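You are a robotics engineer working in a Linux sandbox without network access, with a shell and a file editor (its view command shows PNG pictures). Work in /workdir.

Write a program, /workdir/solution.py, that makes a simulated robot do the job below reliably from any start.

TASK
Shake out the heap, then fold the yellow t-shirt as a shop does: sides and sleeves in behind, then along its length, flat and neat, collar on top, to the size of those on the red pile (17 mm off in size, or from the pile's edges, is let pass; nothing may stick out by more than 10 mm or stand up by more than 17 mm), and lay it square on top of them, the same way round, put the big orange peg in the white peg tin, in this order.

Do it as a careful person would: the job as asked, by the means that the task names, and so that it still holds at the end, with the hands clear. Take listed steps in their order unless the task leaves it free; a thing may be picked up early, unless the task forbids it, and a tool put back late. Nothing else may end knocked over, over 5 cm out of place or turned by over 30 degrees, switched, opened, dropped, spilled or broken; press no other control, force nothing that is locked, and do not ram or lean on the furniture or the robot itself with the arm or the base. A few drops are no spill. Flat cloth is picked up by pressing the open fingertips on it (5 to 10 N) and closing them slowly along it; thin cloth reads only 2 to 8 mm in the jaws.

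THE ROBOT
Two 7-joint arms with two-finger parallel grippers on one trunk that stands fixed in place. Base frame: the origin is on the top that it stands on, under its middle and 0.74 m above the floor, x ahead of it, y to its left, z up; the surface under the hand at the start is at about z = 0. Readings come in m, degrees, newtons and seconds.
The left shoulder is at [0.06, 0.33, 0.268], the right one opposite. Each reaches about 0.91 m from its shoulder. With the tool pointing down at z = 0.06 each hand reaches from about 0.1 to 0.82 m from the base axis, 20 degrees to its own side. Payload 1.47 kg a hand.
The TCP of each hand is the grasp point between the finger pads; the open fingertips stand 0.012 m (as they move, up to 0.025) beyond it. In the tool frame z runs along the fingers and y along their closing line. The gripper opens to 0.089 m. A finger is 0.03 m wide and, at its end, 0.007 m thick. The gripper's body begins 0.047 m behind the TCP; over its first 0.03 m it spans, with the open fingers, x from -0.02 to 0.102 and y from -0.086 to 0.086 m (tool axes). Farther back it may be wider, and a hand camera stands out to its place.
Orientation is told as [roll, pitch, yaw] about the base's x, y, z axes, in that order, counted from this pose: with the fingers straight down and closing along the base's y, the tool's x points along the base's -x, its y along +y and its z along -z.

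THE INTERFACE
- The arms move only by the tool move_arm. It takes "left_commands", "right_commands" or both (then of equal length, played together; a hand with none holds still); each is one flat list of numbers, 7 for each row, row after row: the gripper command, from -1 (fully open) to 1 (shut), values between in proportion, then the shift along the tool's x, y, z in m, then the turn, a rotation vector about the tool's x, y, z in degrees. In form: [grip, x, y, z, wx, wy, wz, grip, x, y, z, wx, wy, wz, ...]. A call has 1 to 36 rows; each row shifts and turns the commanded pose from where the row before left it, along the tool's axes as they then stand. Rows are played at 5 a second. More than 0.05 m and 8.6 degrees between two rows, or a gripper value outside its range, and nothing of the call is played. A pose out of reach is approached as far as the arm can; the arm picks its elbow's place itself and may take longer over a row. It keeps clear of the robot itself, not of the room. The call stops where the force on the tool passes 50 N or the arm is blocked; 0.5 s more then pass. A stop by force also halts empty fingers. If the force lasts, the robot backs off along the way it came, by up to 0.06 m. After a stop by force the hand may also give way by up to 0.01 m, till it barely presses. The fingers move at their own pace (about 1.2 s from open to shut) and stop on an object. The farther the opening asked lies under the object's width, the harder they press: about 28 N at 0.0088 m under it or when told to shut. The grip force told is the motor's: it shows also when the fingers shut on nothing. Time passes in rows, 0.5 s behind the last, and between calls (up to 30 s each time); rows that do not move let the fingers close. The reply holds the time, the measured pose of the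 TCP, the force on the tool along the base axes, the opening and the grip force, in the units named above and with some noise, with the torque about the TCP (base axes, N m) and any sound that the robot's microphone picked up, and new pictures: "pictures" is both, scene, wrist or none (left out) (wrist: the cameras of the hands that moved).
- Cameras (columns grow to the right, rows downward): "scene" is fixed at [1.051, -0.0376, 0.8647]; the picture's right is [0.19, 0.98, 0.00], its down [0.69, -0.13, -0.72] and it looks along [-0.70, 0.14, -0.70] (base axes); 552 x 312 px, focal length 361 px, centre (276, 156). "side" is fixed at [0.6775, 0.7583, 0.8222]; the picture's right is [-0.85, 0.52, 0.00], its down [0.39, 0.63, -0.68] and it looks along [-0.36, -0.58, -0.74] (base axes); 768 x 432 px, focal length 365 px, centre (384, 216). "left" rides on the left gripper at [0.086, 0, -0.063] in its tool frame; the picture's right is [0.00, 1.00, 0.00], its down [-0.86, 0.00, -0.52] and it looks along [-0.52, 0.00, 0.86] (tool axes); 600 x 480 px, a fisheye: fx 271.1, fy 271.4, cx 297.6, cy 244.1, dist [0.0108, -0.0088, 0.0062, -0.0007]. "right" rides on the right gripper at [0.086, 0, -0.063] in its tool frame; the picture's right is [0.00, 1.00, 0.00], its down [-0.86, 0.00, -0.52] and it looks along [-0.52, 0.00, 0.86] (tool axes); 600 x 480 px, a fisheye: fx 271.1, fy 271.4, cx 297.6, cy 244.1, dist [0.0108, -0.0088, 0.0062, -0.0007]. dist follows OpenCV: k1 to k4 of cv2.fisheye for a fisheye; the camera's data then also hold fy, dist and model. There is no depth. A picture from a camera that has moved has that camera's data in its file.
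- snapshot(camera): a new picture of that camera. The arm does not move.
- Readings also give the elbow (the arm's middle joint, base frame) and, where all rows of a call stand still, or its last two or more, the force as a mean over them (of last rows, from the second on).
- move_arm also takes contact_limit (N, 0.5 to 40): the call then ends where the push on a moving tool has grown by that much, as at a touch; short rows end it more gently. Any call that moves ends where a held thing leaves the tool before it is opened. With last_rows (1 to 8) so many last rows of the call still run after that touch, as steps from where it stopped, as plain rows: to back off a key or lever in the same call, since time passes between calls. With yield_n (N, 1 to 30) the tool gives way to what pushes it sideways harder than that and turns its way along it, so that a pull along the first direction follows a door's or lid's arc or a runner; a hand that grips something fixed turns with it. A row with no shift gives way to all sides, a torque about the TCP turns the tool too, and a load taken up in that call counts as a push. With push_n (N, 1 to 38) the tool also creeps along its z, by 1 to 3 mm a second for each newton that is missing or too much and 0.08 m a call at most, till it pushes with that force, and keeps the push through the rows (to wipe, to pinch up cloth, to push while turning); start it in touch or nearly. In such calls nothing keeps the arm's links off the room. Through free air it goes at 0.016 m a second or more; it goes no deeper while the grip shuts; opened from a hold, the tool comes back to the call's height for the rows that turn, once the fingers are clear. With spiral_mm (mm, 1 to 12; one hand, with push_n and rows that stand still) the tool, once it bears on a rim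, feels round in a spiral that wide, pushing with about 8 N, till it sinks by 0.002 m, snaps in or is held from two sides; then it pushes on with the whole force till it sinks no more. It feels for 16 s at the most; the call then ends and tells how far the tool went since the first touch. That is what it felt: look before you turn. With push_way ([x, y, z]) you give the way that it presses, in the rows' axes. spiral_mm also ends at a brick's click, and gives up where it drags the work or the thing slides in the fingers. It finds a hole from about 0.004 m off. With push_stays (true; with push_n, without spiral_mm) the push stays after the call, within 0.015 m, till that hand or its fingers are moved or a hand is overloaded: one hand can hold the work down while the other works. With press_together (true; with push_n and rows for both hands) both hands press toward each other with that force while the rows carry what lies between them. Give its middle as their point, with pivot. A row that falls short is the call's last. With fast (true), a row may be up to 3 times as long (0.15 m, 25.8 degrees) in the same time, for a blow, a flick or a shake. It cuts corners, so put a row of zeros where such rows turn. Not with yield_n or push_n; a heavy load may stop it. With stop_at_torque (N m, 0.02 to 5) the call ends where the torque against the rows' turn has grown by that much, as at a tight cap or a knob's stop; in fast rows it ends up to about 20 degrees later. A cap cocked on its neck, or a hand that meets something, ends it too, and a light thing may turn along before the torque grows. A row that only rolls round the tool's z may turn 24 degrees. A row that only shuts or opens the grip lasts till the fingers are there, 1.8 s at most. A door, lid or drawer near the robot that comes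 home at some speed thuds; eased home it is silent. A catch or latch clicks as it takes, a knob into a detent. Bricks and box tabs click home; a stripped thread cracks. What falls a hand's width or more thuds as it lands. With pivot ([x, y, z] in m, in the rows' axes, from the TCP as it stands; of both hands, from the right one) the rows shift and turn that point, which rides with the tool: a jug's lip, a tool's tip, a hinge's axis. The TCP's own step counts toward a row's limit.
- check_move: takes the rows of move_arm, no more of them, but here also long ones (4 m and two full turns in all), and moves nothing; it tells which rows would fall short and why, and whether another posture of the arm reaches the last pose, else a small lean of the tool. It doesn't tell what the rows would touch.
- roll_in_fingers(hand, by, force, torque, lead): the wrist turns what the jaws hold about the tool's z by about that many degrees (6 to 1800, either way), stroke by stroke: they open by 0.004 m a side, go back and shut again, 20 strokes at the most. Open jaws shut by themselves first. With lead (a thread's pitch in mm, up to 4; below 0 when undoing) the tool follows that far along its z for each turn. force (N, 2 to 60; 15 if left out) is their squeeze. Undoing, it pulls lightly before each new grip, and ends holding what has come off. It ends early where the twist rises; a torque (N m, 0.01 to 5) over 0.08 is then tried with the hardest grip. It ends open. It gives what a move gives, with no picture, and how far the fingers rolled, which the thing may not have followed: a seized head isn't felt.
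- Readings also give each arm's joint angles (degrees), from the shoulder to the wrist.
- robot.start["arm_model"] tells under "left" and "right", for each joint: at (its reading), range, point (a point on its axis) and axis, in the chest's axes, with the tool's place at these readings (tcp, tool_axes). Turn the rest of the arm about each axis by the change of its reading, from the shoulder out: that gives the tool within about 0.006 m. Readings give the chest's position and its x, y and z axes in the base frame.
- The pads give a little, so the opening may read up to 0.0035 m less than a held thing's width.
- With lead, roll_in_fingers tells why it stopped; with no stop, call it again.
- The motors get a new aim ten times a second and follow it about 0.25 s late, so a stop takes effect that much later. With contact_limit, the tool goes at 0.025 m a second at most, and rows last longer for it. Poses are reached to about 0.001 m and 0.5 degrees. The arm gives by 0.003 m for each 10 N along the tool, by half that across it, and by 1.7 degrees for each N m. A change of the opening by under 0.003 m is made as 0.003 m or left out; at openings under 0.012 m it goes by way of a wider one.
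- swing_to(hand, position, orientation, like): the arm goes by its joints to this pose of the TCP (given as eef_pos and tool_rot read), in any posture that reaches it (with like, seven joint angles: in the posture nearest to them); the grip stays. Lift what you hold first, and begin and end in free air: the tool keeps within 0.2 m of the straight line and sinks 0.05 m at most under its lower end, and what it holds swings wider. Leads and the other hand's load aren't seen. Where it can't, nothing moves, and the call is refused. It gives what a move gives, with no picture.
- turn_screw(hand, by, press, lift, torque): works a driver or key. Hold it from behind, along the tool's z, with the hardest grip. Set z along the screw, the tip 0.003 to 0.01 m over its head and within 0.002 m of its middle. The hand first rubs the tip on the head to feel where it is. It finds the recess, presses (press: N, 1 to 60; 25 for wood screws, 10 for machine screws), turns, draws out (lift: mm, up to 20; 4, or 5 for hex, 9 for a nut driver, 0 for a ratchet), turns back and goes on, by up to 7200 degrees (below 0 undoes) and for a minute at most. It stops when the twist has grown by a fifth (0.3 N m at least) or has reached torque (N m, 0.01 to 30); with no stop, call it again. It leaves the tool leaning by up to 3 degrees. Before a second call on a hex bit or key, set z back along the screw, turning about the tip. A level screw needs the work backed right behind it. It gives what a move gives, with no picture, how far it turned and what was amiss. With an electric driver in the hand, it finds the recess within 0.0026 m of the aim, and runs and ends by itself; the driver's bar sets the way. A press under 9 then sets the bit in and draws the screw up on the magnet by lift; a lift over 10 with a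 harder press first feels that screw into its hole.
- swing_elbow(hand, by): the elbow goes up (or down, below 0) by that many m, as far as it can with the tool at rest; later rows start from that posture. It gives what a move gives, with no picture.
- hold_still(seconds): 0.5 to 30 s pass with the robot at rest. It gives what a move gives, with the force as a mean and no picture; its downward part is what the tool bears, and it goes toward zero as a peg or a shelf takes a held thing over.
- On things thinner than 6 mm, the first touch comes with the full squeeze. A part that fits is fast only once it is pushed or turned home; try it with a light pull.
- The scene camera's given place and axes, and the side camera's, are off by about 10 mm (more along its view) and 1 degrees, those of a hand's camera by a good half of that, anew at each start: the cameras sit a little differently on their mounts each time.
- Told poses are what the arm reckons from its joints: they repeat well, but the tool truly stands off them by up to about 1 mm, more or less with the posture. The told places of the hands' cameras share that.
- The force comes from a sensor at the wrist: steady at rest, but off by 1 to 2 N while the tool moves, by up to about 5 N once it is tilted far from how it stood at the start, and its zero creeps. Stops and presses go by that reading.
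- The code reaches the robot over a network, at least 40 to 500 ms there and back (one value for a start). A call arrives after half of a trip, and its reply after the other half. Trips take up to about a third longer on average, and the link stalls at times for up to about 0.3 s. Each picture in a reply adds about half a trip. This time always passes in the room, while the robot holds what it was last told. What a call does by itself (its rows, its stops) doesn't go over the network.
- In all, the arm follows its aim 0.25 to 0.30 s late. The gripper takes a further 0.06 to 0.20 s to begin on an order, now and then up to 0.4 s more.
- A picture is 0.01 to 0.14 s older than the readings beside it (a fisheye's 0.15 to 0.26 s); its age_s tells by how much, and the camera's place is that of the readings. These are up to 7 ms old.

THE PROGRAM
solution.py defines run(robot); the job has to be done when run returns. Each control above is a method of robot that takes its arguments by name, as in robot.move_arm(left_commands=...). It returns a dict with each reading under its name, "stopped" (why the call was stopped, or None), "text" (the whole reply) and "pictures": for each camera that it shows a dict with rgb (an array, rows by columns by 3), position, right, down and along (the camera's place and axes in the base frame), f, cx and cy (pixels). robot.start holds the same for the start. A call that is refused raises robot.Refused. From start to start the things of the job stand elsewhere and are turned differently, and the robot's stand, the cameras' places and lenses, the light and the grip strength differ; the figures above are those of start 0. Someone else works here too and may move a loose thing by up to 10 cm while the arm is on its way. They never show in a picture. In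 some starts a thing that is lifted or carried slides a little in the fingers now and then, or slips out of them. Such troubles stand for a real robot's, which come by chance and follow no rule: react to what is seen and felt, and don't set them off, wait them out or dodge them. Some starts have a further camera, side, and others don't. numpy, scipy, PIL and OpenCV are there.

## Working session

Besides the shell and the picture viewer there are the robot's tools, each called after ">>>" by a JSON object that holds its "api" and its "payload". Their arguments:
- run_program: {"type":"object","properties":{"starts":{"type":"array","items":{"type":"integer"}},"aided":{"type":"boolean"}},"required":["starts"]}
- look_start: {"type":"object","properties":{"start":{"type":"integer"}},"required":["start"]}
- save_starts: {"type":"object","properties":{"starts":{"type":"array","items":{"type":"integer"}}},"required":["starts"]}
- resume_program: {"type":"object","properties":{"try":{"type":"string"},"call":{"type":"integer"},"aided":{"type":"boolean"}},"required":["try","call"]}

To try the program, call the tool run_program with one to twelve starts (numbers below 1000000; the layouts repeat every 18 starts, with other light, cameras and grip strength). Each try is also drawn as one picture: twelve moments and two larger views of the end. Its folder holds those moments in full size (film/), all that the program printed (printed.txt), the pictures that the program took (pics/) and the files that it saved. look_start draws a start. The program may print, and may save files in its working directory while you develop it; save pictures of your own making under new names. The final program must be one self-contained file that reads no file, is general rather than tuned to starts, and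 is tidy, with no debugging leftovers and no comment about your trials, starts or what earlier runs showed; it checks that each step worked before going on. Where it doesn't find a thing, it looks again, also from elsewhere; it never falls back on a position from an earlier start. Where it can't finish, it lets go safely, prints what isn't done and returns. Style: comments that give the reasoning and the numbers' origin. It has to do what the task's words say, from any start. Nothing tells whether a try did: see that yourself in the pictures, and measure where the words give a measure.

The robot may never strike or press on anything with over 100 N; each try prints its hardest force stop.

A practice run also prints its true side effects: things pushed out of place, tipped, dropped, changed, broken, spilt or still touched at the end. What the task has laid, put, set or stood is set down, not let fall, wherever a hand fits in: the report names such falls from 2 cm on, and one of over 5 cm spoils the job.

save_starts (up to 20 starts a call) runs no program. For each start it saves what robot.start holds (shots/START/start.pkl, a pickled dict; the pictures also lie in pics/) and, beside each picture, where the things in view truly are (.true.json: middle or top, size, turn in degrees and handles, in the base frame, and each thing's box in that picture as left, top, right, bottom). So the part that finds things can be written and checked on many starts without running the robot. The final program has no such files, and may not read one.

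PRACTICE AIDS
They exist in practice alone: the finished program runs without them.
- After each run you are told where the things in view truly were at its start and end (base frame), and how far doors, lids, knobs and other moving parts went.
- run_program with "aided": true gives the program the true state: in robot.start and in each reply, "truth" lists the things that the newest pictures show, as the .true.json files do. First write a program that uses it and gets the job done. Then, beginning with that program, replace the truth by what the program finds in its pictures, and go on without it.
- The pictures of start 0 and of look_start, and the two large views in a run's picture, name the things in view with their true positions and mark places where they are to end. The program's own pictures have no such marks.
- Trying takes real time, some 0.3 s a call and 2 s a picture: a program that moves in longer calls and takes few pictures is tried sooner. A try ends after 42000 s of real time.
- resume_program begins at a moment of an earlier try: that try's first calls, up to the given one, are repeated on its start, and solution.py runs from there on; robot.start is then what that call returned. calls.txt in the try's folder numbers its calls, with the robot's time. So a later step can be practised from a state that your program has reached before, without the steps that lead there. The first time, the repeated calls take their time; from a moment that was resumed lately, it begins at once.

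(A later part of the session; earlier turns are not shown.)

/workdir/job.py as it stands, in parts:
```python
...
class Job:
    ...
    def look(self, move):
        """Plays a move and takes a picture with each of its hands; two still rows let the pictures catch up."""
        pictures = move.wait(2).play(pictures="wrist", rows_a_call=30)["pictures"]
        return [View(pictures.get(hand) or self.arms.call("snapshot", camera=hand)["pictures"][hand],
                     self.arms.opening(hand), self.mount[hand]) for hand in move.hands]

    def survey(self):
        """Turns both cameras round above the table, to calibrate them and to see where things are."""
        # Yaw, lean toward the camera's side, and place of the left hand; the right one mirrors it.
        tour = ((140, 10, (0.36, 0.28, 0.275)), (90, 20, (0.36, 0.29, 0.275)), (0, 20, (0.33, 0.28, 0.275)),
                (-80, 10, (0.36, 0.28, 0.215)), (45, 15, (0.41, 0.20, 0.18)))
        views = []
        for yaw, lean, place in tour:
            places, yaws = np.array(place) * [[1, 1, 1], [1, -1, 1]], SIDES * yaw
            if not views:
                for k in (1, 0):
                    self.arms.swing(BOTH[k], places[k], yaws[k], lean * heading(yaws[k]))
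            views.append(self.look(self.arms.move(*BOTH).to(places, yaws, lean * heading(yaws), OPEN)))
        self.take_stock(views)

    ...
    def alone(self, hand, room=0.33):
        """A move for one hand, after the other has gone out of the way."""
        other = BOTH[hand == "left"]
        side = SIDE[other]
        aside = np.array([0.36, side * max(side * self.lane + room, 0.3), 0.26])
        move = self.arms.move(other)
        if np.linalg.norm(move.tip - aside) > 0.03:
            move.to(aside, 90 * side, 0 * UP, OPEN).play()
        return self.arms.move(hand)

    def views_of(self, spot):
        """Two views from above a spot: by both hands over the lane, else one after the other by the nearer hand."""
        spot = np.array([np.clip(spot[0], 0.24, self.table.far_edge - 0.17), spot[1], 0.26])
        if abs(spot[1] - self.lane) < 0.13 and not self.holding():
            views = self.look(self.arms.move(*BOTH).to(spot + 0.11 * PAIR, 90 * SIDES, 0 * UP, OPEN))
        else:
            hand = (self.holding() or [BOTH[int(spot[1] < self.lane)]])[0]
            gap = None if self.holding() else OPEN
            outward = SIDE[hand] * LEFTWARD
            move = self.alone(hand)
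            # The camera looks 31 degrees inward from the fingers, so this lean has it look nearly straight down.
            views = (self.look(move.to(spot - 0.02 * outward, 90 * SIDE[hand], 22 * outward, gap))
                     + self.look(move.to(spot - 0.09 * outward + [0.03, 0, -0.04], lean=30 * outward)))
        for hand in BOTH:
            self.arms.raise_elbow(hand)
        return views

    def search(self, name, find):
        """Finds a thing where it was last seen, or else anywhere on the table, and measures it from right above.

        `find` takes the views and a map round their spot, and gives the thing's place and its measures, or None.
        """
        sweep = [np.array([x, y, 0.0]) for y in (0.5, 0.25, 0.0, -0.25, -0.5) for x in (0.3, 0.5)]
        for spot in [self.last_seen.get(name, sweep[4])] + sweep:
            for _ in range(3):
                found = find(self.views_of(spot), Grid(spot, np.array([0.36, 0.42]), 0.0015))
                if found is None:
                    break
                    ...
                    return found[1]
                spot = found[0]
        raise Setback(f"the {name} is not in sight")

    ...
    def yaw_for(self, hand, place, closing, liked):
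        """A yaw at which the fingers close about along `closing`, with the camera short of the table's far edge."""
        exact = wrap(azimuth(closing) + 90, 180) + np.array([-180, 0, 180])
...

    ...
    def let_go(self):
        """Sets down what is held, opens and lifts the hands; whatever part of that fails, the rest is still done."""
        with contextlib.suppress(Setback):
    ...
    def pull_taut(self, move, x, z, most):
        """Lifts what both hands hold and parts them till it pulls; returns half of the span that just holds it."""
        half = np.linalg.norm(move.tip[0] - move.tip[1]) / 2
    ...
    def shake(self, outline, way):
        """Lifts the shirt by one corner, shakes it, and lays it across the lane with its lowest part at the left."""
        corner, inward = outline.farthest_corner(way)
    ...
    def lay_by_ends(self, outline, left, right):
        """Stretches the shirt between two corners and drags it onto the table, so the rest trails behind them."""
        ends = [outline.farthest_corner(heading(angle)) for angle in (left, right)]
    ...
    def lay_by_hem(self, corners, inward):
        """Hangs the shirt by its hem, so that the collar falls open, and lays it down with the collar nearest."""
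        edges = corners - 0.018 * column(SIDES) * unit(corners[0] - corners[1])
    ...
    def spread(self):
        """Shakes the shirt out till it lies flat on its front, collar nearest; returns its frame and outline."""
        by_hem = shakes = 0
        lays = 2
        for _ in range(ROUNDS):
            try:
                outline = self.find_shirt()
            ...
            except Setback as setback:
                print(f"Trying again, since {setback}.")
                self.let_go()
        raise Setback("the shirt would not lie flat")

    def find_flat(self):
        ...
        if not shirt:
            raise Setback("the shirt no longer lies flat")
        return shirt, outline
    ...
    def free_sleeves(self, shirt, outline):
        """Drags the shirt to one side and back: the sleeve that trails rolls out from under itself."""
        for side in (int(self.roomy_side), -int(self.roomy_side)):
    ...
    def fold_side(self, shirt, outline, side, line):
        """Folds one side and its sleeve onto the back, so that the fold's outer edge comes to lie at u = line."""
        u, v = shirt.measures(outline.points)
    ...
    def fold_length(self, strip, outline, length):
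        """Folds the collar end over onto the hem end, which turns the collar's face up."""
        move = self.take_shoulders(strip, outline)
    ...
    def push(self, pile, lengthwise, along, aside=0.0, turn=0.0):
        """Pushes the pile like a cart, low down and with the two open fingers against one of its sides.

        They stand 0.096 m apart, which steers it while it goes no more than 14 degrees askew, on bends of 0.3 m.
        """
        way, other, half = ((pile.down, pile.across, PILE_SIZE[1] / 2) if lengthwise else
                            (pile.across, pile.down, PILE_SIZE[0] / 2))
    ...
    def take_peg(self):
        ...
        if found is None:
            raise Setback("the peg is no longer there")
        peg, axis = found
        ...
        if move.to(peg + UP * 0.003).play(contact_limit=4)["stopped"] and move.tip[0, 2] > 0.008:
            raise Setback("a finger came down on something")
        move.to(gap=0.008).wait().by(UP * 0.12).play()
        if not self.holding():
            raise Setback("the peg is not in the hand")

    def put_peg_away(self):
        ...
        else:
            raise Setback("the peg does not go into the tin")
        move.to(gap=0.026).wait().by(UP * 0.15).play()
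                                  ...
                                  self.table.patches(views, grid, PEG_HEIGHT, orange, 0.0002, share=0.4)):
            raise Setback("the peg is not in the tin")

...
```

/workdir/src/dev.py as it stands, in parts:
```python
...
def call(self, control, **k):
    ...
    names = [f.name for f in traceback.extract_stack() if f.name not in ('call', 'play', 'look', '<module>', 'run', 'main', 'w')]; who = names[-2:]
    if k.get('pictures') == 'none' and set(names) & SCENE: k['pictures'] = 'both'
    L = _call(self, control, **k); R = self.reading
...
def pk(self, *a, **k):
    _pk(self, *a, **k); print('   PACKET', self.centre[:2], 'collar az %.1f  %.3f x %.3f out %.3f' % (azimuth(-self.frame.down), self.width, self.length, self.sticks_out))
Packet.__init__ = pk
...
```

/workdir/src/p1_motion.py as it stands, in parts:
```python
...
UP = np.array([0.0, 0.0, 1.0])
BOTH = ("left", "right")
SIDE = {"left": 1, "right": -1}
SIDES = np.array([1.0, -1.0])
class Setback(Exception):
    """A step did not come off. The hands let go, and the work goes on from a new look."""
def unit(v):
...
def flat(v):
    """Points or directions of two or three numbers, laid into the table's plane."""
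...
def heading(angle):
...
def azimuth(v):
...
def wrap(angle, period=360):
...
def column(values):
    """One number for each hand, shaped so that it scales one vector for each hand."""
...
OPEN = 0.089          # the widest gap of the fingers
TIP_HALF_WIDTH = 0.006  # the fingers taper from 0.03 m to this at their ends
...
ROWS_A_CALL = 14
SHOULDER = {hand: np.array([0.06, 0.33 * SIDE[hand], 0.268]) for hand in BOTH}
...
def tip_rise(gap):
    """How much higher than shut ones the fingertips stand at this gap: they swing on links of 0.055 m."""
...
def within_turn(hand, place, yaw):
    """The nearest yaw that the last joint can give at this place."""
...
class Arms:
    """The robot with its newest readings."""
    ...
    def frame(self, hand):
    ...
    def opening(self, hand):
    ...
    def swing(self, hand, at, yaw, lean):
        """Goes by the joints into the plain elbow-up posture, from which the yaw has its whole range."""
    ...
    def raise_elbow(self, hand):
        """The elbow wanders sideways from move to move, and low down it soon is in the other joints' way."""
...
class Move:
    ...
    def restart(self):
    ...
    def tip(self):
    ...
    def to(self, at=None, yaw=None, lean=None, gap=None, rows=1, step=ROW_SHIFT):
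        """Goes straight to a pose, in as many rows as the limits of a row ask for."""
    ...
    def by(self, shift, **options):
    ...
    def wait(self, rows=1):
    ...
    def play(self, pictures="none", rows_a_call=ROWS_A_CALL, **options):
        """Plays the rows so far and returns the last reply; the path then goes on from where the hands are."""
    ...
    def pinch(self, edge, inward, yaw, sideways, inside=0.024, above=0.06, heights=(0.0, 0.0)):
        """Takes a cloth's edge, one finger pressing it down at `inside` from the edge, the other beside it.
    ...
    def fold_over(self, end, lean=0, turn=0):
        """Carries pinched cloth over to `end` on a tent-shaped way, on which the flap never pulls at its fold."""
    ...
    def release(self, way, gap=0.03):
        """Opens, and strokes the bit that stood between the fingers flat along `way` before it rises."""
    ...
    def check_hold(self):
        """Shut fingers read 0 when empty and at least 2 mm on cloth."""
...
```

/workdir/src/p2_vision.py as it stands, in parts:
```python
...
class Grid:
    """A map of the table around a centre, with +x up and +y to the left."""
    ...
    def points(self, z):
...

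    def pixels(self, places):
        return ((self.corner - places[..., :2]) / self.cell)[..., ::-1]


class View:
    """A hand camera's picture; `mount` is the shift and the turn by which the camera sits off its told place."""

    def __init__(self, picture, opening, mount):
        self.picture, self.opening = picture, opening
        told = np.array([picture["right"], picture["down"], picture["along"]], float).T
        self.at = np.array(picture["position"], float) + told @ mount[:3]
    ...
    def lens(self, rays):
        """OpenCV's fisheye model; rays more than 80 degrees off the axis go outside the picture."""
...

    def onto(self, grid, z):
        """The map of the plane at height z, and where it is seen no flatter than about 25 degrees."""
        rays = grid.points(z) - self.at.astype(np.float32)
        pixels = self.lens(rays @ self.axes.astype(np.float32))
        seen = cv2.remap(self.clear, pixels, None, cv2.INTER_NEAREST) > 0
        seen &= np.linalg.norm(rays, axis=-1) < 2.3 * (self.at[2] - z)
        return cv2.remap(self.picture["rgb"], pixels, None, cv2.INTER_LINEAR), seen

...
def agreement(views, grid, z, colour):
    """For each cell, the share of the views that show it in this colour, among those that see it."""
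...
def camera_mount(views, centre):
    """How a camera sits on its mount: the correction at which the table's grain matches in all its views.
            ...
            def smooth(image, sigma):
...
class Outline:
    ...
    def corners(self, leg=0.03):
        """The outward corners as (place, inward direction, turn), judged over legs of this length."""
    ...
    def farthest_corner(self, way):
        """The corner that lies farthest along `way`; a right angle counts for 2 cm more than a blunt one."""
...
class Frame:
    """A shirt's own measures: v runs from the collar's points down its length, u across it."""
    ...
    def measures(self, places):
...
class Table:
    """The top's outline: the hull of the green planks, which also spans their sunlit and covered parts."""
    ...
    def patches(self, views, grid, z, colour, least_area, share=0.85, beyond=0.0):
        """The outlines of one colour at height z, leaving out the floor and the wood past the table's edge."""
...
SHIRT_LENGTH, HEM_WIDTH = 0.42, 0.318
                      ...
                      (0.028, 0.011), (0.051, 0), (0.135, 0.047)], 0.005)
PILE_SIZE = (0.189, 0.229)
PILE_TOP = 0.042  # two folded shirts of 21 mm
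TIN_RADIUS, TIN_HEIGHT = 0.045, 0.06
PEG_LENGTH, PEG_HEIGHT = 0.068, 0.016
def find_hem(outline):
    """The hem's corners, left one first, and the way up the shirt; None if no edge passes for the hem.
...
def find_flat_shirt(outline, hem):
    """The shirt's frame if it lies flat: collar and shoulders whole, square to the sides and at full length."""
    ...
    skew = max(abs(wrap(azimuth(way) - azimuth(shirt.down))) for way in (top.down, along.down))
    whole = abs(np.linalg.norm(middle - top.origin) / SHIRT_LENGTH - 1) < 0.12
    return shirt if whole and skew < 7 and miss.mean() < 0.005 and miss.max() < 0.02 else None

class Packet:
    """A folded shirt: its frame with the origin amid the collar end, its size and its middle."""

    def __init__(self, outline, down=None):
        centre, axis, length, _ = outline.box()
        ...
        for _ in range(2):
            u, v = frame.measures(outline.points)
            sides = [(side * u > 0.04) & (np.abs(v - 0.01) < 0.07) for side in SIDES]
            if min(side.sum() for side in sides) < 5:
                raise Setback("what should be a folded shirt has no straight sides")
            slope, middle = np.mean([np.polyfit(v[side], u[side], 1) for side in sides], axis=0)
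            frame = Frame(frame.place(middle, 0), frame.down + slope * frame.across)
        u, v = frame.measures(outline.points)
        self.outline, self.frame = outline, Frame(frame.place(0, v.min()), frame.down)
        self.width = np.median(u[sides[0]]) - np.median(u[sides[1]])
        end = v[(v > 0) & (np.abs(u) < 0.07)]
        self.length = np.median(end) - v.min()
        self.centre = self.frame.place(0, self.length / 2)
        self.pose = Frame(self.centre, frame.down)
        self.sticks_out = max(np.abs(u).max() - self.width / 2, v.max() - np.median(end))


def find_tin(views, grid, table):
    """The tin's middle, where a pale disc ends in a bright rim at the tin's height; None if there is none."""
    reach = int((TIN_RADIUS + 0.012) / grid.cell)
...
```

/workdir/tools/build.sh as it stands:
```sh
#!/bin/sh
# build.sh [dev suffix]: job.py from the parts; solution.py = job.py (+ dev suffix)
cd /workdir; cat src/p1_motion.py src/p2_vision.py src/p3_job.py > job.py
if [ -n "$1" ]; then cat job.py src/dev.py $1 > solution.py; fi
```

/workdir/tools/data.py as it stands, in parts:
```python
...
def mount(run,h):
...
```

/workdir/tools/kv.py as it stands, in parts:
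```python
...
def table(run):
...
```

```bash
cd /workdir; python3 - <<'E'
p='src/p2_vision.py'; s=open(p).read()
s=s.replace('''class Packet:
''','''def shows_front(views, shirt):
    """Whether the front's deep neckline, a thin dark seam 0.12 m wide and 0.07 m deep, is on top.

    The best fitting arc is scored in units of the cloth's own mottle: the front gives about 2, the back 1.
    """
    t = np.linspace(-0.85, 0.85, 60)
    arcs = np.array([shirt.place(shift + 0.06 * t, depth - (depth - 0.012) * np.abs(t) ** power)
                     for shift in np.linspace(-0.008, 0.008, 9) for depth in np.linspace(0.06, 0.078, 13)
                     for power in (1.5, 2, 2.5)]) + UP * 0.004
    across = np.cross(UP, unit(np.gradient(arcs, axis=1)))
    scores = []
    for view in views:
        light = cv2.GaussianBlur(np.log(view.picture["rgb"].sum(axis=-1, dtype=np.float32) + 30), (0, 0), 0.6)
        left, seam, right = (cv2.remap(light, view.pixels(arcs + step * across), None, cv2.INTER_LINEAR)
                             for step in (-0.003, 0, 0.003))
        dark = (left + right) / 2 - seam
        scores.append(np.clip(dark / (np.median(np.abs(dark)) + 1e-4), -3, 3).mean(axis=1).max())
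    return np.mean(scores) > 1.6


class Packet:
''')
s=s.replace('''    def onto(self, grid, z):
        """The map of the plane at height z, and where it is seen no flatter than about 25 degrees."""
        rays = grid.points(z) - self.at.astype(np.float32)
        pixels = self.lens(rays @ self.axes.astype(np.float32))
        seen = cv2.remap(self.clear, pixels, None, cv2.INTER_NEAREST) > 0
        seen &= np.linalg.norm(rays, axis=-1) < 2.3 * (self.at[2] - z)
''','''    def pixels(self, places):
        return self.lens((places - self.at.astype(np.float32)) @ self.axes.astype(np.float32))

    def onto(self, grid, z):
        """The map of the plane at height z, and where it is seen no flatter than about 25 degrees."""
        places = grid.points(z)
        pixels = self.pixels(places)
        seen = cv2.remap(self.clear, pixels, None, cv2.INTER_NEAREST) > 0
        seen &= np.linalg.norm(places - self.at.astype(np.float32), axis=-1) < 2.3 * (self.at[2] - z)
''')
s=s.replace('''PILE_SIZE = (0.189, 0.229)
''','''PILE_RIM = 0.007  # a finger meets the pile this far outside the outline that shows from above
''')
s=s.replace("SHIRT_LENGTH - 1) < 0.12","SHIRT_LENGTH - 1) < 0.09")
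s=s.replace('''    """A folded shirt: its frame with the origin amid the collar end, its size and its middle."""

    def __init__(self, outline, down=None):''','''    """A folded shirt: its frame with the origin amid the collar end, its size and its middle."""

    def __init__(self, outline, down=None, rim=0.0):''')
old=s[s.index("        u, v = frame.measures(outline.points)\n        self.outline, self.frame"):s.index("def find_tin(")]
new='''        u, v = frame.measures(outline.points)
        half, end = np.median(np.abs(u[sides[0] | sides[1]])), np.median(v[(v > 0) & (np.abs(u) < 0.07)])
        self.outline, self.frame = outline, Frame(frame.place(0, v.min() - rim), frame.down)
        self.width, self.length = 2 * (half + rim), end - v.min() + 2 * rim
        self.pose = Frame(self.frame.place(0, self.length / 2), frame.down)
        self.sticks_out = max(np.abs(u).max() - half, v.max() - end)

    def size_miss(self, other):
        return max(abs(self.width - other.width), abs(self.length - other.length))

    def edge_miss(self, other):
        """How far, at the worst of its four corners, an edge lies from the other's edge."""
        across, along = np.array([-0.5, 0.5, -0.5, 0.5]), np.array([0, 0, 1, 1])
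        u, v = other.frame.measures(self.frame.place(across * self.width, along * self.length))
        return np.abs([u - across * other.width, v - along * other.length]).max()


'''
s=s.replace(old,new)
s+='''

def holds_peg(views, tin):
    """Whether the tin's floor shows the peg's strong orange; empty, it is no more than a dull brown."""
    grid = Grid(tin, 0.034, 0.001)
    share = agreement(views, grid, PEG_HEIGHT, lambda hue, saturation, _: (hue < 36) & (saturation > 0.6))
    return share[np.linalg.norm(grid.points(0.0) - tin, axis=-1) < 0.034].mean() > 0.1
'''
open(p,'w').write(s)
E
cat > src/p3_job.py <<'E'

# ---------------------------------------------------------------------------------------------------------
# The job.
# ---------------------------------------------------------------------------------------------------------

LEFTWARD = np.array([0.0, 1.0, 0.0])
PAIR = column(SIDES) * LEFTWARD  # from a point midway between the hands to the left one and to the right one
SLEEVE_DRAG = 0.10
SLEEVE_ENDS = (0.012, 0.02)
COLLAR_PINCH = (0.075, 0.033)
END_LEAN = 15
CARRY_PINCH = (0.064, 0.028)
CARRY_LEAN = 15
NARROWER = 0.010
TAPER = 0.03
ROUNDS = 16
SIDE_HEIGHTS = (-0.001, 0.0015)
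COLLAR_HEIGHTS = (0.0005, 0.003)
# The task's tolerances, less 2 mm for what the cameras may be off.
SIZE_LEEWAY, STICKING_LEEWAY = 0.015, 0.010


class Job:
    def __init__(self, robot):
        self.arms = Arms(robot)
        self.mount = {hand: np.zeros(6) for hand in BOTH}
        self.table = None
        self.lane = 0.0  # the y of the free strip of table on which the shirt is worked
        self.roomy_side = 1
        self.last_seen = {}
        self.views = []  # the newest pair of views
        self.touched = False
        self.last_try = False
        self.flaws = []

    def attempt(self, step, tries):
        """Runs a step till it comes off; returns whether it did."""
        for left in reversed(range(tries)):
            try:
                step()
                return True
            except Setback as setback:
                print(f"{'Trying again' if left else 'Giving up'}, since {setback}.")
                self.let_go()
        return False

    # ----- looking -----

    def look(self, move):
        """Plays a move and takes a picture with each of its hands; two still rows let the pictures catch up."""
        pictures = move.wait(2).play(pictures="wrist", rows_a_call=30)["pictures"]
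        return [View(pictures.get(hand) or self.arms.call("snapshot", camera=hand)["pictures"][hand],
                     self.arms.opening(hand), self.mount[hand]) for hand in move.hands]

    def survey(self):
        """Turns both cameras round above the table, to calibrate them and to see where things are."""
        # Yaw, lean toward the camera's side, and place of the left hand; the right one mirrors it.
        tour = ((140, 10, (0.36, 0.28, 0.275)), (90, 20, (0.36, 0.29, 0.275)), (0, 20, (0.33, 0.28, 0.275)),
                (-80, 10, (0.36, 0.28, 0.215)), (45, 15, (0.41, 0.20, 0.18)))
        views = []
        for yaw, lean, place in tour:
            places, yaws = np.array(place) * [[1, 1, 1], [1, -1, 1]], SIDES * yaw
            if not views:
                for k in (1, 0):
                    self.arms.swing(BOTH[k], places[k], yaws[k], lean * heading(yaws[k]))
            views.append(self.look(self.arms.move(*BOTH).to(places, yaws, lean * heading(yaws), OPEN)))
        self.take_stock(views)

    def take_stock(self, pairs):
        views = []
        for hand, own in zip(BOTH, zip(*pairs)):
            self.mount[hand] = camera_mount(own, [0.38, 0.22 * SIDE[hand]])
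            views += [View(view.picture, view.opening, self.mount[hand]) for view in own]
        self.table = Table(views)
        grid = Grid([0.4, 0.0], np.array([0.4, 0.9]), 0.002)
        for name, colour, z in (("shirt", yellow, 0.02), ("pile", red, PILE_TOP)):
            for outline in self.table.patches(views, grid, z, colour, 0.008, share=0.6)[:1]:
                self.last_seen[name] = outline.centre
        peg, tin = find_peg(views, grid, self.table), find_tin(views, grid, self.table)
        others = [o.points for o in self.table.patches(views, grid, 0.02, neither_shirt_nor_table, 0.002, 0.7, -0.01)]
        if peg is not None:
            self.last_seen["peg"] = peg[0]
            others.append(peg[0] + 0.02 * PAIR)
        if tin is not None:
            self.last_seen["tin"] = tin
            others.append(tin + TIN_RADIUS * PAIR)
        # The shirt and a finger beside its sleeve need 0.26 m to either side. Both hands reach best in the
        # middle, so the lane keeps near it.
        taken = np.concatenate(others + [self.table.corners])
        taken = taken[(taken[:, 0] > 0.1)][:, 1]
        lanes = np.linspace(-0.165, 0.165, 67)
        room = np.abs(taken - lanes[:, None]).min(axis=1)
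        self.lane = lanes[np.argmax(np.minimum(room, 0.26) - 0.1 * np.abs(lanes))]
        self.roomy_side = -1 if min(taken - self.lane, key=abs) > 0 else 1

    def part(self):
        """Takes hands that are close together, or crossed, straight back toward their own sides."""
        move = self.arms.move(*BOTH)
        apart = move.tip[0, 1] - move.tip[1, 1]
        if apart < 0.15:
            move.by((0.2 - apart) / 2 * PAIR + UP * 0.03, lean=0 * UP).play()

    def alone(self, hand, room=0.33):
        """A move for one hand, after the other has gone out of the way."""
        self.part()
        other = BOTH[hand == "left"]
        side = SIDE[other]
        aside = np.array([0.36, side * max(side * self.lane + room, 0.3), 0.26])
        move = self.arms.move(other)
        if np.linalg.norm(move.tip - aside) > 0.03:
            move.to(aside, 90 * side, 0 * UP, OPEN).play()
        return self.arms.move(hand)

    def views_of(self, spot):
        """Two views from above a spot: by both hands over the lane, else one after the other by the nearer hand."""
        spot = np.array([np.clip(spot[0], 0.24, self.table.far_edge - 0.17), spot[1], 0.26])
        if abs(spot[1] - self.lane) < 0.13 and not self.holding():
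            self.part()
            self.views = self.look(self.arms.move(*BOTH).to(spot + 0.11 * PAIR, 90 * SIDES, 0 * UP, OPEN))
        else:
            hand = (self.holding() or [BOTH[int(spot[1] < self.lane)]])[0]
            gap = None if self.holding() else OPEN
            outward = SIDE[hand] * LEFTWARD
            move = self.alone(hand)
            # The camera looks 31 degrees inward from the fingers, so this lean has it look nearly straight down.
            self.views = (self.look(move.to(spot - 0.02 * outward, 90 * SIDE[hand], 22 * outward, gap))
                          + self.look(move.to(spot - 0.09 * outward + [0.03, 0, -0.04], lean=30 * outward)))
        for hand in BOTH:
            self.arms.raise_elbow(hand)
        return self.views

    def search(self, name, find):
        """Finds a thing where it was last seen, or else anywhere on the table, and measures it from right above.

        `find` takes the views and a map round their spot, and gives the thing's place and its measures, or None.
        """
        sweep = [np.array([x, self.lane + y, 0.0]) for y in (0.0, -0.25, -0.45, 0.25, 0.45) for x in (0.3, 0.5)]
        for spot in [self.last_seen.get(name, sweep[0])] + sweep:
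            for _ in range(3):
                found = find(self.views_of(spot), Grid(spot, np.array([0.36, 0.42]), 0.0015))
                if found is None:
                    break
                self.last_seen[name] = found[0]
                if np.linalg.norm(flat(found[0] - spot)) < 0.13:
                    return found[1]
                spot = found[0]
        raise Setback(f"the {name} is not in sight")

    def find_patch(self, name, colour, z):
        def find(views, grid):
            found = self.table.patches(views, grid, z, colour, 0.008, beyond=-0.004 if name == "shirt" else 0.01)
            return (found[0].centre, found[0]) if found else None
        return self.search(name, find)

    def find_shirt(self, z=0.004):
        return self.find_patch("shirt", yellow, z)

    # ----- handling -----

    def yaw_for(self, hand, place, closing, liked):
        """A yaw at which the fingers close about along `closing`, with the camera short of the table's far edge."""
        exact = wrap(azimuth(closing) + 90, 180) + np.array([-180, 0, 180])
        yaws = within_turn(hand, place, exact)
        too_far = (place[0] + 0.12 * heading(yaws)[:, 0] > self.table.far_edge) & (abs(place[1] - self.lane) > 0.24)
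        return yaws[np.argmin(np.abs(yaws - exact) + 0.1 * np.abs(yaws - liked) + 100 * too_far)]

    def take(self, move, edges, inward, liked, rows_a_call=ROWS_A_CALL, **options):
        """Pinches the edges and lifts them a little; a hand that comes up empty tries once more, farther in."""
        edges, inward = np.broadcast_arrays(np.atleast_2d(edges), inward)
        inward, leans = map(np.array, zip(*map(stance, move.hands, edges, inward)))
        yaws = [self.yaw_for(*one) for one in zip(move.hands, edges, inward, np.resize(liked, len(edges)))]
        move.pinch(edges, inward, yaws, leans, **options).by(UP * 0.006).play(rows_a_call=rows_a_call)
        for k, hand in enumerate(move.hands):
            if hand not in self.holding():
                again = self.arms.move(hand).pinch(edges[k] + 0.008 * inward[k], inward[k], yaws[k], leans[k], **options)
                again.by(UP * 0.006).play(rows_a_call=rows_a_call)
        move.restart()
        return move.check_hold()

    def holding(self):
        gap = self.arms.gap
        return [hand for hand in BOTH if gap[hand] < 0.02 and self.arms.opening(hand) > 1.3 * gap[hand] + 0.001]

    def let_go(self):
        """Sets down what is held, opens and lifts the hands; whatever part of that fails, the rest is still done."""
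        with contextlib.suppress(Setback):
            if self.holding():
                move = self.arms.move(*self.holding())
                if move.tip[:, 2].min() > 0.09:
                    move.by(flat(np.array([0.42, self.lane, 0]) - move.tip.mean(axis=0)))
                    move.to(flat(move.tip) + UP * 0.09, lean=0 * UP).play(rows_a_call=5)
                if move.tip[:, 2].min() > 0.02:
                    move.to(flat(move.tip) + UP * 0.01).play(rows_a_call=1, contact_limit=4)
        with contextlib.suppress(Setback):
            move = self.arms.move(*BOTH)
            move.by(UP * 0.006, gap=[max(self.arms.gap[hand], 0.035) for hand in BOTH]).wait(2).play()
        for hands in (BOTH, BOTH[:1], BOTH[1:]):
            with contextlib.suppress(Setback):
                move = self.arms.move(*hands)
                if move.tip[:, 2].min() < 0.14:
                    move.to(np.maximum(move.tip, [-1, -1, 0.15])).play()

    def insist(self, good, flaw):
        """A flaw in the work has it begun anew; on the last try the work goes on, and the flaw is told at the end."""
        if not good and not self.last_try:
            raise Setback(flaw)
        if not good:
            self.flaws.append(flaw)

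    # ----- shaking out -----

    def pull_taut(self, move, x, z, most):
        """Lifts what both hands hold and parts them till it pulls; returns half of the span that just holds it."""
        half = np.linalg.norm(move.tip[0] - move.tip[1]) / 2
        middle = np.array([x, self.lane, z])
        if half < most - 0.012:
            move.to(middle + (half - 0.003) * PAIR).play()
            move.to(middle + most * PAIR, step=0.005).play(contact_limit=2)
            # The stop comes a quarter of a second late, which is 6 mm for each hand.
            half = np.linalg.norm(move.check_hold().tip[0] - move.tip[1]) / 2 - 0.006
        move.to(middle + half * PAIR)
        return half

    def shake(self, outline, way):
        """Lifts the shirt by one corner, shakes it, and lays it across the lane with its lowest part at the left."""
        corner, inward = outline.farthest_corner(heading(way))
        room = max(0.52, 0.25 + self.lane - corner[1])
        move = self.take(self.alone("left", room), corner, inward, 0, rows_a_call=7, inside=0.035, above=0.15)
        self.touched = True
        start = self.lane + 0.2
        move.by([-0.03, 0, 0.24]).to([0.42, self.lane + 0.08, 0.53], 0, 0 * UP).play(rows_a_call=5)
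        for _ in range(2):
            move.by([0, -0.04, -0.07], step=0.09).wait().by([0, 0.04, 0.07], step=0.09).wait().play(fast=True)
        move.check_hold().to([0.41, start, 0.52]).wait(2).to([0.41, start - 0.03, 0.42])
        move.to([0.40, start - 0.25, 0.195]).to([0.39, start - 0.41, 0.012])
        self.last_seen["shirt"] = np.array([0.4, self.lane, 0])
        move.release(-LEFTWARD).play(rows_a_call=8)

    def lay_by_ends(self, outline, left, right):
        """Stretches the shirt between two corners and drags it onto the table, so the rest trails behind them."""
        ends = [outline.farthest_corner(heading(angle)) for angle in (left, right)]
        if ends[0][0][1] - ends[1][0][1] < 0.2:
            raise Setback("the shirt's ends lie too close together")
        move = self.take(self.arms.move(*BOTH), *map(np.array, zip(*ends)), 0, inside=0.03)
        self.last_seen["shirt"] = np.array([0.4, self.lane, 0])
        move.by(UP * 0.03).to(flat(move.tip) + UP * 0.15, 0, 0 * UP)
        half = self.pull_taut(move, 0.48, 0.34, 0.23)
        far = min(0.64, self.table.far_edge + 0.01)
        # The lowest edge hangs 0.31 m down. It has to land while it travels, or it rolls under.
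        for x, z in ((far, 0.335), (far - 0.07, 0.28), (0.33, 0.07), (0.27, 0.025)):
            move.to(np.array([x, self.lane, z]) + half * PAIR)
        move.wait().release(PAIR).play()

    def lay_by_hem(self, corners, inward):
        """Hangs the shirt by its hem, so that the collar falls open, and lays it down with the collar nearest."""
        edges = corners - 0.018 * column(SIDES) * unit(corners[0] - corners[1])
        move = self.take(self.arms.move(*BOTH), edges, inward, 90 * SIDES)
        hang = SHIRT_LENGTH - 0.02
        collar = min(0.625, self.table.far_edge - 0.012) - SHIRT_LENGTH
        self.last_seen["shirt"] = np.array([collar + 0.2, self.lane, 0])
        half = np.linalg.norm(edges[0] - edges[1]) / 2
        move.to(np.array([0.40, self.lane, 0.19]) + half * PAIR, 90 * SIDES, 0 * UP)
        half = self.pull_taut(move, 0.28, hang + 0.04, HEM_WIDTH / 2 - 0.005)
        # Touching down 3 cm too near has the whole shirt dragged by that much, which draws it smooth.
        move.to(np.array([collar - 0.035, self.lane, hang + 0.04]) + half * PAIR).wait(2)
        for x, z in ((collar - 0.025, hang), (collar + hang - 0.075, 0.04)):
            move.to(np.array([x, self.lane, z]) + half * PAIR)
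        move.to(np.array([collar + hang, self.lane, 0.006]) + half * PAIR, step=0.03)
        move.wait().release(heading(0)).play()

    def spread(self):
        """Shakes the shirt out till it lies flat on its front, collar nearest; returns its frame and outline.

        Hung by any corner, its lowest point is a sleeve's tip or a corner of the hem. Two such points are
        stretched out, which brings the other sleeve to light; laid by both sleeves it shows its hem.
        """
        # The heap is taken from its far right, where the post behind it is out of the way.
        way, lays, by_hem = -110 if self.touched else -72, None, 0
        for _ in range(ROUNDS):
            try:
                outline = self.find_shirt()
                hem = lays and find_hem(outline)
                shirt = hem and find_flat_shirt(outline, hem)
                depth, breadth = np.ptp(outline.points[:, :2], axis=0)
                if shirt and by_hem and abs(azimuth(shirt.down)) < 20:
                    if not shows_front(self.views, shirt):
                        return shirt, outline
                    # Taken by the left sleeve and laid toward the right, it comes to lie on its other face.
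                    way, lays = 110, None
                if lays is not None and hem and by_hem < 3:
                    by_hem += 1
                    self.lay_by_hem(*hem)
                elif lays == 0 and breadth > 0.38:
                    lays = 1
                    self.lay_by_ends(outline, 75, -90)
                elif lays == 1 and depth > 0.21:
                    # It lies spread between a sleeve and the hem; the other sleeve is the far corner at the left.
                    lays = 2
                    self.lay_by_ends(outline, 40, -110)
                else:
                    # Short as it is after a shake, it was still held in folds; its lowest part is a better hold.
                    self.shake(outline, 90 if lays == 0 else way)
                    way, lays, by_hem = -110, 0, 0
            except Setback as setback:
                print(f"Trying again, since {setback}.")
                self.let_go()
        raise Setback("the shirt would not lie flat")

    def find_flat(self):
        outline = self.find_shirt()
        hem = find_hem(outline)
        shirt = hem and find_flat_shirt(outline, hem)
        if not shirt:
            raise Setback("the shirt no longer lies flat")
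        return shirt, outline

    def sleeve(self, shirt, outline, side):
        u, v = shirt.measures(outline.points)
        return outline.points[np.argmax(np.where((v > 0.09) & (v < 0.17), side * u - 0.2 * v, -1))]

    def seam(self, shirt, outline, side, at):
        u, v = shirt.measures(outline.points)
        return shirt.place(side * np.max(side * u[np.abs(v - at) < 0.008]), at)

    def free_sleeves(self, shirt, outline):
        """Drags the shirt to one side and back: the sleeve that trails rolls out from under itself."""
        for side in (self.roomy_side, -self.roomy_side):
            # Pulled by a sleeve, the shirt creeps toward its collar; pulling a little the other way offsets that.
            outward = side * LEFTWARD
            move = self.take(self.alone(BOTH[side < 0]), self.sleeve(shirt, outline, side), -outward, 0,
                             heights=SIDE_HEIGHTS)
            move.by((outward + heading(0) / 4) * SLEEVE_DRAG + UP * 0.004, step=0.02).release(outward).play()
            self.last_seen["shirt"] = outline.centre + outward * SLEEVE_DRAG * 0.8
            shirt, outline = self.find_flat()
        return shirt, outline

    # ----- folding -----

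    def fold_side(self, shirt, outline, side, line):
        """Folds one side and its sleeve onto the back, so that the fold's outer edge comes to lie at u = line."""
        u, v = shirt.measures(outline.points)
        at = np.max(v[np.abs(side * u - 0.12) < 0.01]) - 0.045
        # The hand of that side takes the sleeve; the other one reaches past it to the side seam.
        edges = np.array([self.sleeve(shirt, outline, side), self.seam(shirt, outline, side, at)])[::side]
        ready = edges + UP * 0.14
        ready[int(side > 0), 1] = self.lane - side * 0.08
        move = self.take(self.arms.move(*BOTH).to(ready, 0, 0 * UP), edges, -side * shirt.across, 0,
                         heights=SIDE_HEIGHTS)
        # The bend takes up 8 mm more cloth than a sharp crease would.
        u, v = shirt.measures(move.tip)
        lines = line - side * TAPER * (v - 0.11)
        heights = column([SLEEVE_ENDS[side < 0], 0.012][::side])
        move.fold_over(shirt.place(2 * lines + side * 0.008 - u, v) + UP * heights, 30, -move.yaw)
        move.release(-side * shirt.across).play()
        outline = self.find_shirt(0.006)
        u, v = shirt.measures(outline.points)
        edge = np.median(u[(side * u > 0) & (v > 0.06) & (v < 0.2)])
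        self.insist(abs(edge - line) < 0.015 and np.max(side * (u - edge)) < 0.018, "a side is not folded in cleanly")
        return outline, edge

    def fold_sides(self, shirt, outline, width):
        outline, first = self.fold_side(shirt, outline, 1, width / 2)
        outline, _ = self.fold_side(shirt, outline, -1, first - width)
        u, v = shirt.measures(outline.points)
        body = (v > 0.06) & (v < 0.34)
        slope, middle = np.mean([np.polyfit(v[body & (side * u > 0)], u[body & (side * u > 0)], 1) for side in SIDES], axis=0)
        return Frame(shirt.place(middle, v.min()), shirt.down + slope * shirt.across), outline

    def fold_length(self, strip, outline, length):
        """Folds the collar end over onto the hem end, which turns the collar's face up."""
        u, v = strip.measures(outline.points)
        across = COLLAR_PINCH[0] * SIDES
        edges = strip.place(across, np.array([np.min(v[np.abs(u - a) < 0.008]) for a in across]))
        move = self.take(self.arms.move(*BOTH), edges, strip.down, 90 * SIDES, inside=COLLAR_PINCH[1], heights=COLLAR_HEIGHTS)
        u, v = strip.measures(move.tip)
        move.fold_over(strip.place(u, 2 * length + 0.025 - v) + UP * 0.016, END_LEAN)
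        self.last_seen["shirt"] = strip.place(0, 1.5 * length)
        move.release(strip.down, 0.035).play()
        return Packet(self.find_shirt(0.012), -strip.down)

    # ----- stacking -----

    def find_pile(self, down=None, covered=False):
        """With the shirt lying square on it, the pile is measured by that."""
        if covered:
            return Packet(self.find_patch("pile", yellow, PILE_TOP + 0.012), down)
        return Packet(self.find_patch("pile", red, PILE_TOP - 0.005), down, PILE_RIM)

    def push(self, pile, lengthwise, along, aside=0.0, turn=0.0):
        """Pushes the pile like a cart, low down and with the two open fingers against one of its sides.

        They stand 0.096 m apart, which steers it while it goes no more than 14 degrees askew, on bends of 0.3 m.
        Returns where it should then lie.
        """
        way, other, half = ((pile.pose.down, pile.pose.across, pile.length / 2) if lengthwise else
                            (pile.pose.across, pile.pose.down, pile.width / 2))
        way, along = way * np.sign(along), abs(along)
        aside = np.clip(aside, -along / 4, along / 4) * np.sign(np.cross(way, other)[2])
        turn = np.clip(turn, -np.degrees(along / 0.3), np.degrees(along / 0.3))
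        # Leaning keeps the fingers off the shirts above the lowest one.
        centre, back, low = pile.pose.origin, half + TIP_HALF_WIDTH, UP * (0.008 - tip_rise(OPEN))
        ready = centre - way * (back + 0.032)
        arm = azimuth(ready - SHOULDER["left"])
        yaw = arm + wrap(azimuth(-way) - arm)
        move = self.alone("left")
        move.to(ready + UP * 0.12, yaw, 15 * way, OPEN).to(ready + UP * 0.085).play()
        self.arms.raise_elbow("left")
        if move.to(ready + low).play(contact_limit=6)["stopped"]:
            move.by(UP * 0.1).play()
            return pile.pose
        rows = int(np.ceil(along / 0.02))
        move.to(centre - way * back + low, step=0.016)
        for k in np.arange(1, rows + 1) / rows:
            course = heading(azimuth(way) + turn * (k - 0.5 / rows))
            centre = centre + (course * along + np.cross(UP, course) * aside) / rows
            ahead = heading(azimuth(way) + turn * k)
            move.to(centre - ahead * back + low, yaw + turn * k, 15 * ahead)
        move.wait().by(-ahead * 0.02).by(UP * 0.12).play()
        return Frame(centre, heading(azimuth(pile.pose.down) + turn))

    def move_pile(self, pile, goal, tolerance, covered=False):
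        """Pushes the pile to a place and a direction, with a new look after each push; returns it as it then lies.

        Lengthwise pushes are made at the outer end of the way, and only where the arm's foot leaves room behind.
        """
        for _ in range(6):
            pose = pile.pose
            u, v = Frame(pose.origin, pose.down + goal.down).measures(goal.origin)
            room = np.linalg.norm(flat(pose.place(0, -0.15 * np.sign(v)) - SHOULDER["left"])) > 0.18
            if abs(v) > tolerance and room and (abs(u) < tolerance or goal.origin[1] < pose.origin[1] - 0.1):
                pose = self.push(pile, True, v)
            elif abs(u) > tolerance:
                pose = self.push(pile, False, u, v, wrap(azimuth(goal.down) - azimuth(pose.down)))
            else:
                break
            self.last_seen["pile"] = pose.origin
            pile = self.find_pile(pose.down, covered)
        return pile

    def carry(self, packet, floor, pile):
        """Hangs the packet, which lies at height `floor`, by its fold and lays it on the pile, collar first."""
        edges = packet.frame.place(-CARRY_PINCH[0] * SIDES, np.full(2, packet.length)) + UP * floor
        # On the pile the outer finger has to pass over the edge, where on the table it skims.
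        move = self.take(self.arms.move(*BOTH), edges, -packet.frame.down, 90 * SIDES, inside=CARRY_PINCH[1],
                         heights=(0.002, 0.009) if floor else (-0.001, 0.008))
        u, v = packet.frame.measures(move.tip)
        hang, start = v.mean(), flat(move.tip)
        for back, z in ((0.03, floor + 0.06), (0.13, floor + hang - 0.02), (0.14, PILE_TOP + hang + 0.04)):
            move.to(start - packet.frame.down * back + UP * z, lean=0 * UP)
        collar = pile.frame.place(u, 0 * u + (pile.length - packet.length) / 2 + 0.003) + UP * PILE_TOP
        down = pile.frame.down
        yaws = move.yaw + wrap(azimuth(down) - azimuth(packet.frame.down))
        move.to(collar - down * 0.025 + UP * (hang + 0.04), yaws).wait(2).play()
        self.last_seen["shirt"] = pile.pose.origin
        move.check_hold().to(collar - down * 0.02 + UP * hang)
        move.to(collar + down * (hang - 0.07) + UP * 0.05, lean=down * CARRY_LEAN / 2, step=0.03)
        move.to(collar + down * hang + UP * 0.014, lean=down * CARRY_LEAN, step=0.02)
        move.wait().release(down, 0.035).play()
        return Packet(self.find_shirt(PILE_TOP + 0.012), down)

    def clear_pile(self, pile):
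        """Takes the shirt off the pile and away from its sides, to the far side of the lane."""
        outline = self.find_shirt(PILE_TOP / 2)
        u, v = pile.pose.measures(outline.points)
        beyond = np.maximum(np.abs(u) - pile.width / 2, np.abs(v) - pile.length / 2)
        if beyond.min() > 0.06:
            return
        if beyond.max() > 0.07:
            corner = outline.points[beyond.argmax()]
            inward, heights = unit(outline.centre - corner), (0.0, 0.0)
        else:
            corner, inward = outline.farthest_corner(-pile.pose.down)
            corner, heights = corner + UP * PILE_TOP, (0.002, 0.002)
        move = self.take(self.alone("left", 0.45), corner, inward, 0, rows_a_call=7, above=0.1, heights=heights)
        self.last_seen["shirt"] = np.array([0.45, self.lane - 0.05, 0])
        move.by(UP * 0.25).to([0.42, self.lane - 0.05, 0.53], 0, 0 * UP).wait(2).to([0.47, self.lane - 0.12, 0.03])
        move.release(-LEFTWARD).play(rows_a_call=6)

    def stack(self, packet):
        """Lays the packet on the pile, which is fetched to where both hands reach it and pushed back afterward."""
        pile = self.find_pile()
        home, covered = pile.pose, False
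        beside = Frame([min(0.36, self.table.far_edge - 0.25), packet.pose.origin[1] + 0.225], heading(180))
        try:
            pile = self.move_pile(pile, beside, 0.03)
            packet = Packet(self.find_shirt(0.012), packet.frame.down)
            for floor in (0, PILE_TOP):
                packet = self.carry(packet, floor, pile)
                flaw = self.flaw_of(packet, pile)
                if not flaw or packet.edge_miss(pile) > 0.04:
                    break
            self.insist(not flaw, flaw)
            pile, covered = packet, True
        except Setback:
            self.let_go()
            self.attempt(lambda: self.clear_pile(pile), 2)
            pile = self.find_pile()
            raise
        finally:
            pile = self.move_pile(pile, home, 0.02, covered)

    def flaw_of(self, packet, pile):
        if packet.size_miss(pile) > SIZE_LEEWAY:
            return "the shirt is not the size of those on the pile"
        if packet.sticks_out > STICKING_LEEWAY:
            return "a part of the shirt sticks out"
        if packet.edge_miss(pile) > SIZE_LEEWAY:
            return "the shirt does not lie square on the pile"
        return None

    def fold_and_stack(self):
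        pile = self.find_pile()
        shirt, outline = self.free_sleeves(*self.spread())
        # The two halves never lie quite on one another, which makes the packet wider than the strip.
        strip, outline = self.fold_sides(shirt, outline, pile.width - NARROWER)
        packet = self.fold_length(strip, outline, pile.length)
        # Hanging by its fold on the way to the pile evens out small flaws.
        self.insist(packet.size_miss(pile) < 0.025 and packet.sticks_out < 0.02, "the shirt is not folded neatly")
        self.stack(packet)

    # ----- the peg -----

    def find_peg(self):
        def find(views, grid):
            peg = find_peg(views, grid, self.table)
            return peg and (peg[0], peg)
        return self.search("peg", find)

    def find_tin(self):
        def find(views, grid):
            tin = find_tin(views, grid, self.table)
            return None if tin is None else (tin, tin)
        return self.search("tin", find)

    def take_peg(self, hand):
        """Takes the peg across its middle, after a last look from close by, and lifts it just over the tin's height."""
        peg, axis = self.find_peg()
        move = self.alone(hand)
        yaw = self.yaw_for(hand, peg, np.cross(axis, UP), 45 * SIDE[hand])
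        found = find_peg(self.look(move.to(peg + UP * 0.11, yaw, 0 * UP, 0.04)), Grid(peg, 0.2, 0.001), self.table)
        if found is None:
            raise Setback("the peg is no longer there")
        peg, axis = found
        yaw = self.yaw_for(hand, peg, np.cross(axis, UP), yaw)
        move.to(peg + UP * 0.11, yaw).to(peg + UP * 0.07).play()
        if move.to(peg + UP * 0.003).play(contact_limit=4)["stopped"] and move.tip[0, 2] > 0.008:
            raise Setback("a finger came down on something")
        move.to(gap=0.008).wait().by(UP * (TIN_HEIGHT + 0.022)).play()
        if not self.holding():
            raise Setback("the peg is not in the hand")
        return move

    def put_peg_away(self):
        tin = self.find_tin()
        if holds_peg(self.views, tin):
            return
        hand = BOTH[int(tin[1] < 0)]
        outward, over = SIDE[hand] * LEFTWARD, UP * (TIN_HEIGHT + 0.025)
        move = self.take_peg(hand)
        # The peg has 7 mm to spare at each end; if one meets the rim, it sits off centre in the fingers.
        for offset in (0, 0.008, -0.008, 0.016, -0.016):
            views = self.look(move.to(tin - 0.085 * outward + over, 90 * SIDE[hand], 25 * outward))
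            tin = find_tin(views, Grid(tin, 0.2, 0.001), self.table)
            tin = self.find_tin() if tin is None else tin
            move.restart()
            move.to(tin + offset * outward + over, lean=0 * UP).by(UP * -0.012).play()
            move.to(tin + offset * outward + UP * 0.004).play(contact_limit=4)
            if move.check_hold().tip[0, 2] < 0.02:
                break
            move.to(flat(move.tip) + over).play()
        else:
            raise Setback("the peg does not go into the tin")
        move.to(gap=0.026).wait().by(UP * 0.15).play()
        self.last_seen["tin"] = tin
        tin = self.find_tin()
        if not holds_peg(self.views, tin):
            raise Setback("the peg is not in the tin")


def run(robot):
    job = Job(robot)
    job.attempt(job.survey, 3)
    job.attempt(job.put_peg_away, 4)
E
sed -i "s/print('   PACKET', self.centre\[:2\]/print('   PACKET', self.pose.origin[:2]/" src/dev.py
sh tools/build.sh; python3 -c "import job"; cat tools/mock.py; cat exp/dry.py | head -30
```

```text
"""kinematic mock: checks row limits and rough reach"""
import sys,pickle,json,os,numpy as np
sys.path.insert(0,'/workdir'); sys.path.insert(0,'/workdir/tools')
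from base import *; from layouts import lay
class Mock:
    class Refused(Exception): pass
    def __init__(s,n,hook=None):
        s.start=pickle.load(open(f'/workdir/shots/{n%18}/start.pkl','rb')); s.T=lay(n%18); s.hook=hook
        s.T.setdefault('teal swim shorts',{'name':'teal swim shorts','centre':[0.595,-0.5,0]})
        s.st={k:v for k,v in s.start.items() if k!='arm_model'}; s.start['truth']=s.truth(); s.n=0; s.j={}
        s.kin={h:Kin(s.start['arm_model'][h],np.array(s.start['chest position'])) for h in HANDS}
        s.q={h:np.radians(s.start[h+'_joint angles']) for h in HANDS}
    def truth(s): return [t for k,t in s.T.items() if not k.endswith('_low')]
    def out(s,dt):
        s.n+=1
        if s.hook: s.hook(s)
        s.st['clock']+=dt; return {**s.st,'text':'','stopped':None,'truth':s.truth()}
    def swing_to(s,hand,position,orientation,like):
        s.st[hand+'_eef_pos']=position; s.st[hand+'_tool_rot']=orientation; s.q[hand]=np.radians(like); s.j[hand]=like[6]; assert abs(like[6]-wrist_turn(hand,position,rpy(*orientation)))<30,(like,wrist_turn(hand,position,rpy(*orientation))); return s.out(5)
    def move_arm(s,left_commands=None,right_commands=None,fast=False,**k):
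        for h,c in (('left',left_commands),('right',right_commands)):
            if c is None: continue
            c=np.array(c).reshape(-1,7); assert 1<=len(c)<=36
            p=np.array(s.st[h+'_eef_pos'],float); R=rpy(*s.st[h+'_tool_rot']); worst=0
            for r in c:
                m=3 if fast else 1
                assert np.linalg.norm(r[1:4])<=0.05*m+1e-9 and np.linalg.norm(r[4:])<=8.6*m+1e-9 and abs(r[0])<=1,r
                p=p+R@r[1:4]; R=R@Rot.from_rotvec(r[4:],degrees=True).as_matrix()
                e=stretch(h,p,R); j=wrist_turn(h,p,R); s.j[h]+=(j-s.j[h]+180)%360-180
                bad=max(e-0.643,0.105-e,(abs(s.j[h])-170)/1000)
                if bad>worst: worst=bad; wp=p,round(e,3),round(s.j[h])
            if worst: print('MOCK call',s.n+1,h,*wp,file=sys.stderr)
            s.st[h+'_eef_pos']=p.round(4).tolist(); s.st[h+'_tool_rot']=to_rpy(R).round(2).tolist(); s.st[h+'_joint angles']=np.degrees(s.q[h]).tolist()
        return s.out(len(left_commands or right_commands)/7*0.2+1)
def poly(frame, half):
    P = np.array(half + [(-u, v) for u, v in half[::-1]]); P = frame.place(*P.T); g = Grid(P.mean(0), 0.4, 0.0015)
    m = np.zeros(g.shape, np.uint8); cv2.fillPoly(m, [g.pixels(P).round().astype(np.int32)], 1); return outlines(m, g, 0.001)[0]
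FULL = [(0, .014), (.051, 0), (.155, .058), (.24, .128), (.187, .203), (.158, .183), (.165, .385)]
STRIP = [(0, .014), (.051, 0), (.093, .024), (.093, .385)]
PACK = [(0, .014), (.051, 0), (.093, .024), (.093, .225)]
Move.check_hold = lambda self: self
def attempt(name, f, *a):
    print('==', name)
    try: return f(*a)
    except Setback as s: print('FAIL', name, s); print('FAIL', name, str(s)[:80], file=sys.stderr); a_job[0].let_go()
a_job = []
def main(robot):
    global LENGTH_FOLD
    j = Job(robot); a_job[:] = [j]; j.survey(); pile = j.find_pile(); lane = j.lane
    look = lambda: j.arms.move(*BOTH).to(np.array([0.39, lane, 0.26]) + 0.13 * PAIR, 90 * SIDES, 12 * PAIR, OPEN).play()
    look(); attempt('hem', j.lay_by_hem, np.array([[0.26, lane + 0.163, 0], [0.26, lane - 0.163, 0]]), heading(0)); look()
    sh = Frame([min(0.585, j.table.far_edge - 0.015), lane, 0], heading(180))
    for side in (1, -1): attempt('side%d' % side, j.fold_side, sh, poly(sh, FULL), side, side * 0.093); look()
    LENGTH_FOLD = 'collar'; attempt('collar', j.fold_length, sh, poly(sh, STRIP), 0, 0.225); look()
    LENGTH_FOLD = 'hem'; attempt('length', j.fold_length, sh, poly(sh, STRIP), 0, 0.225); look()
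    j.find_shirt = lambda z: poly(pile.frame, PACK)
    attempt('stack', j.stack, Packet(poly(sh, PACK), sh.down))
    attempt('peg', j.put_peg_away)
```

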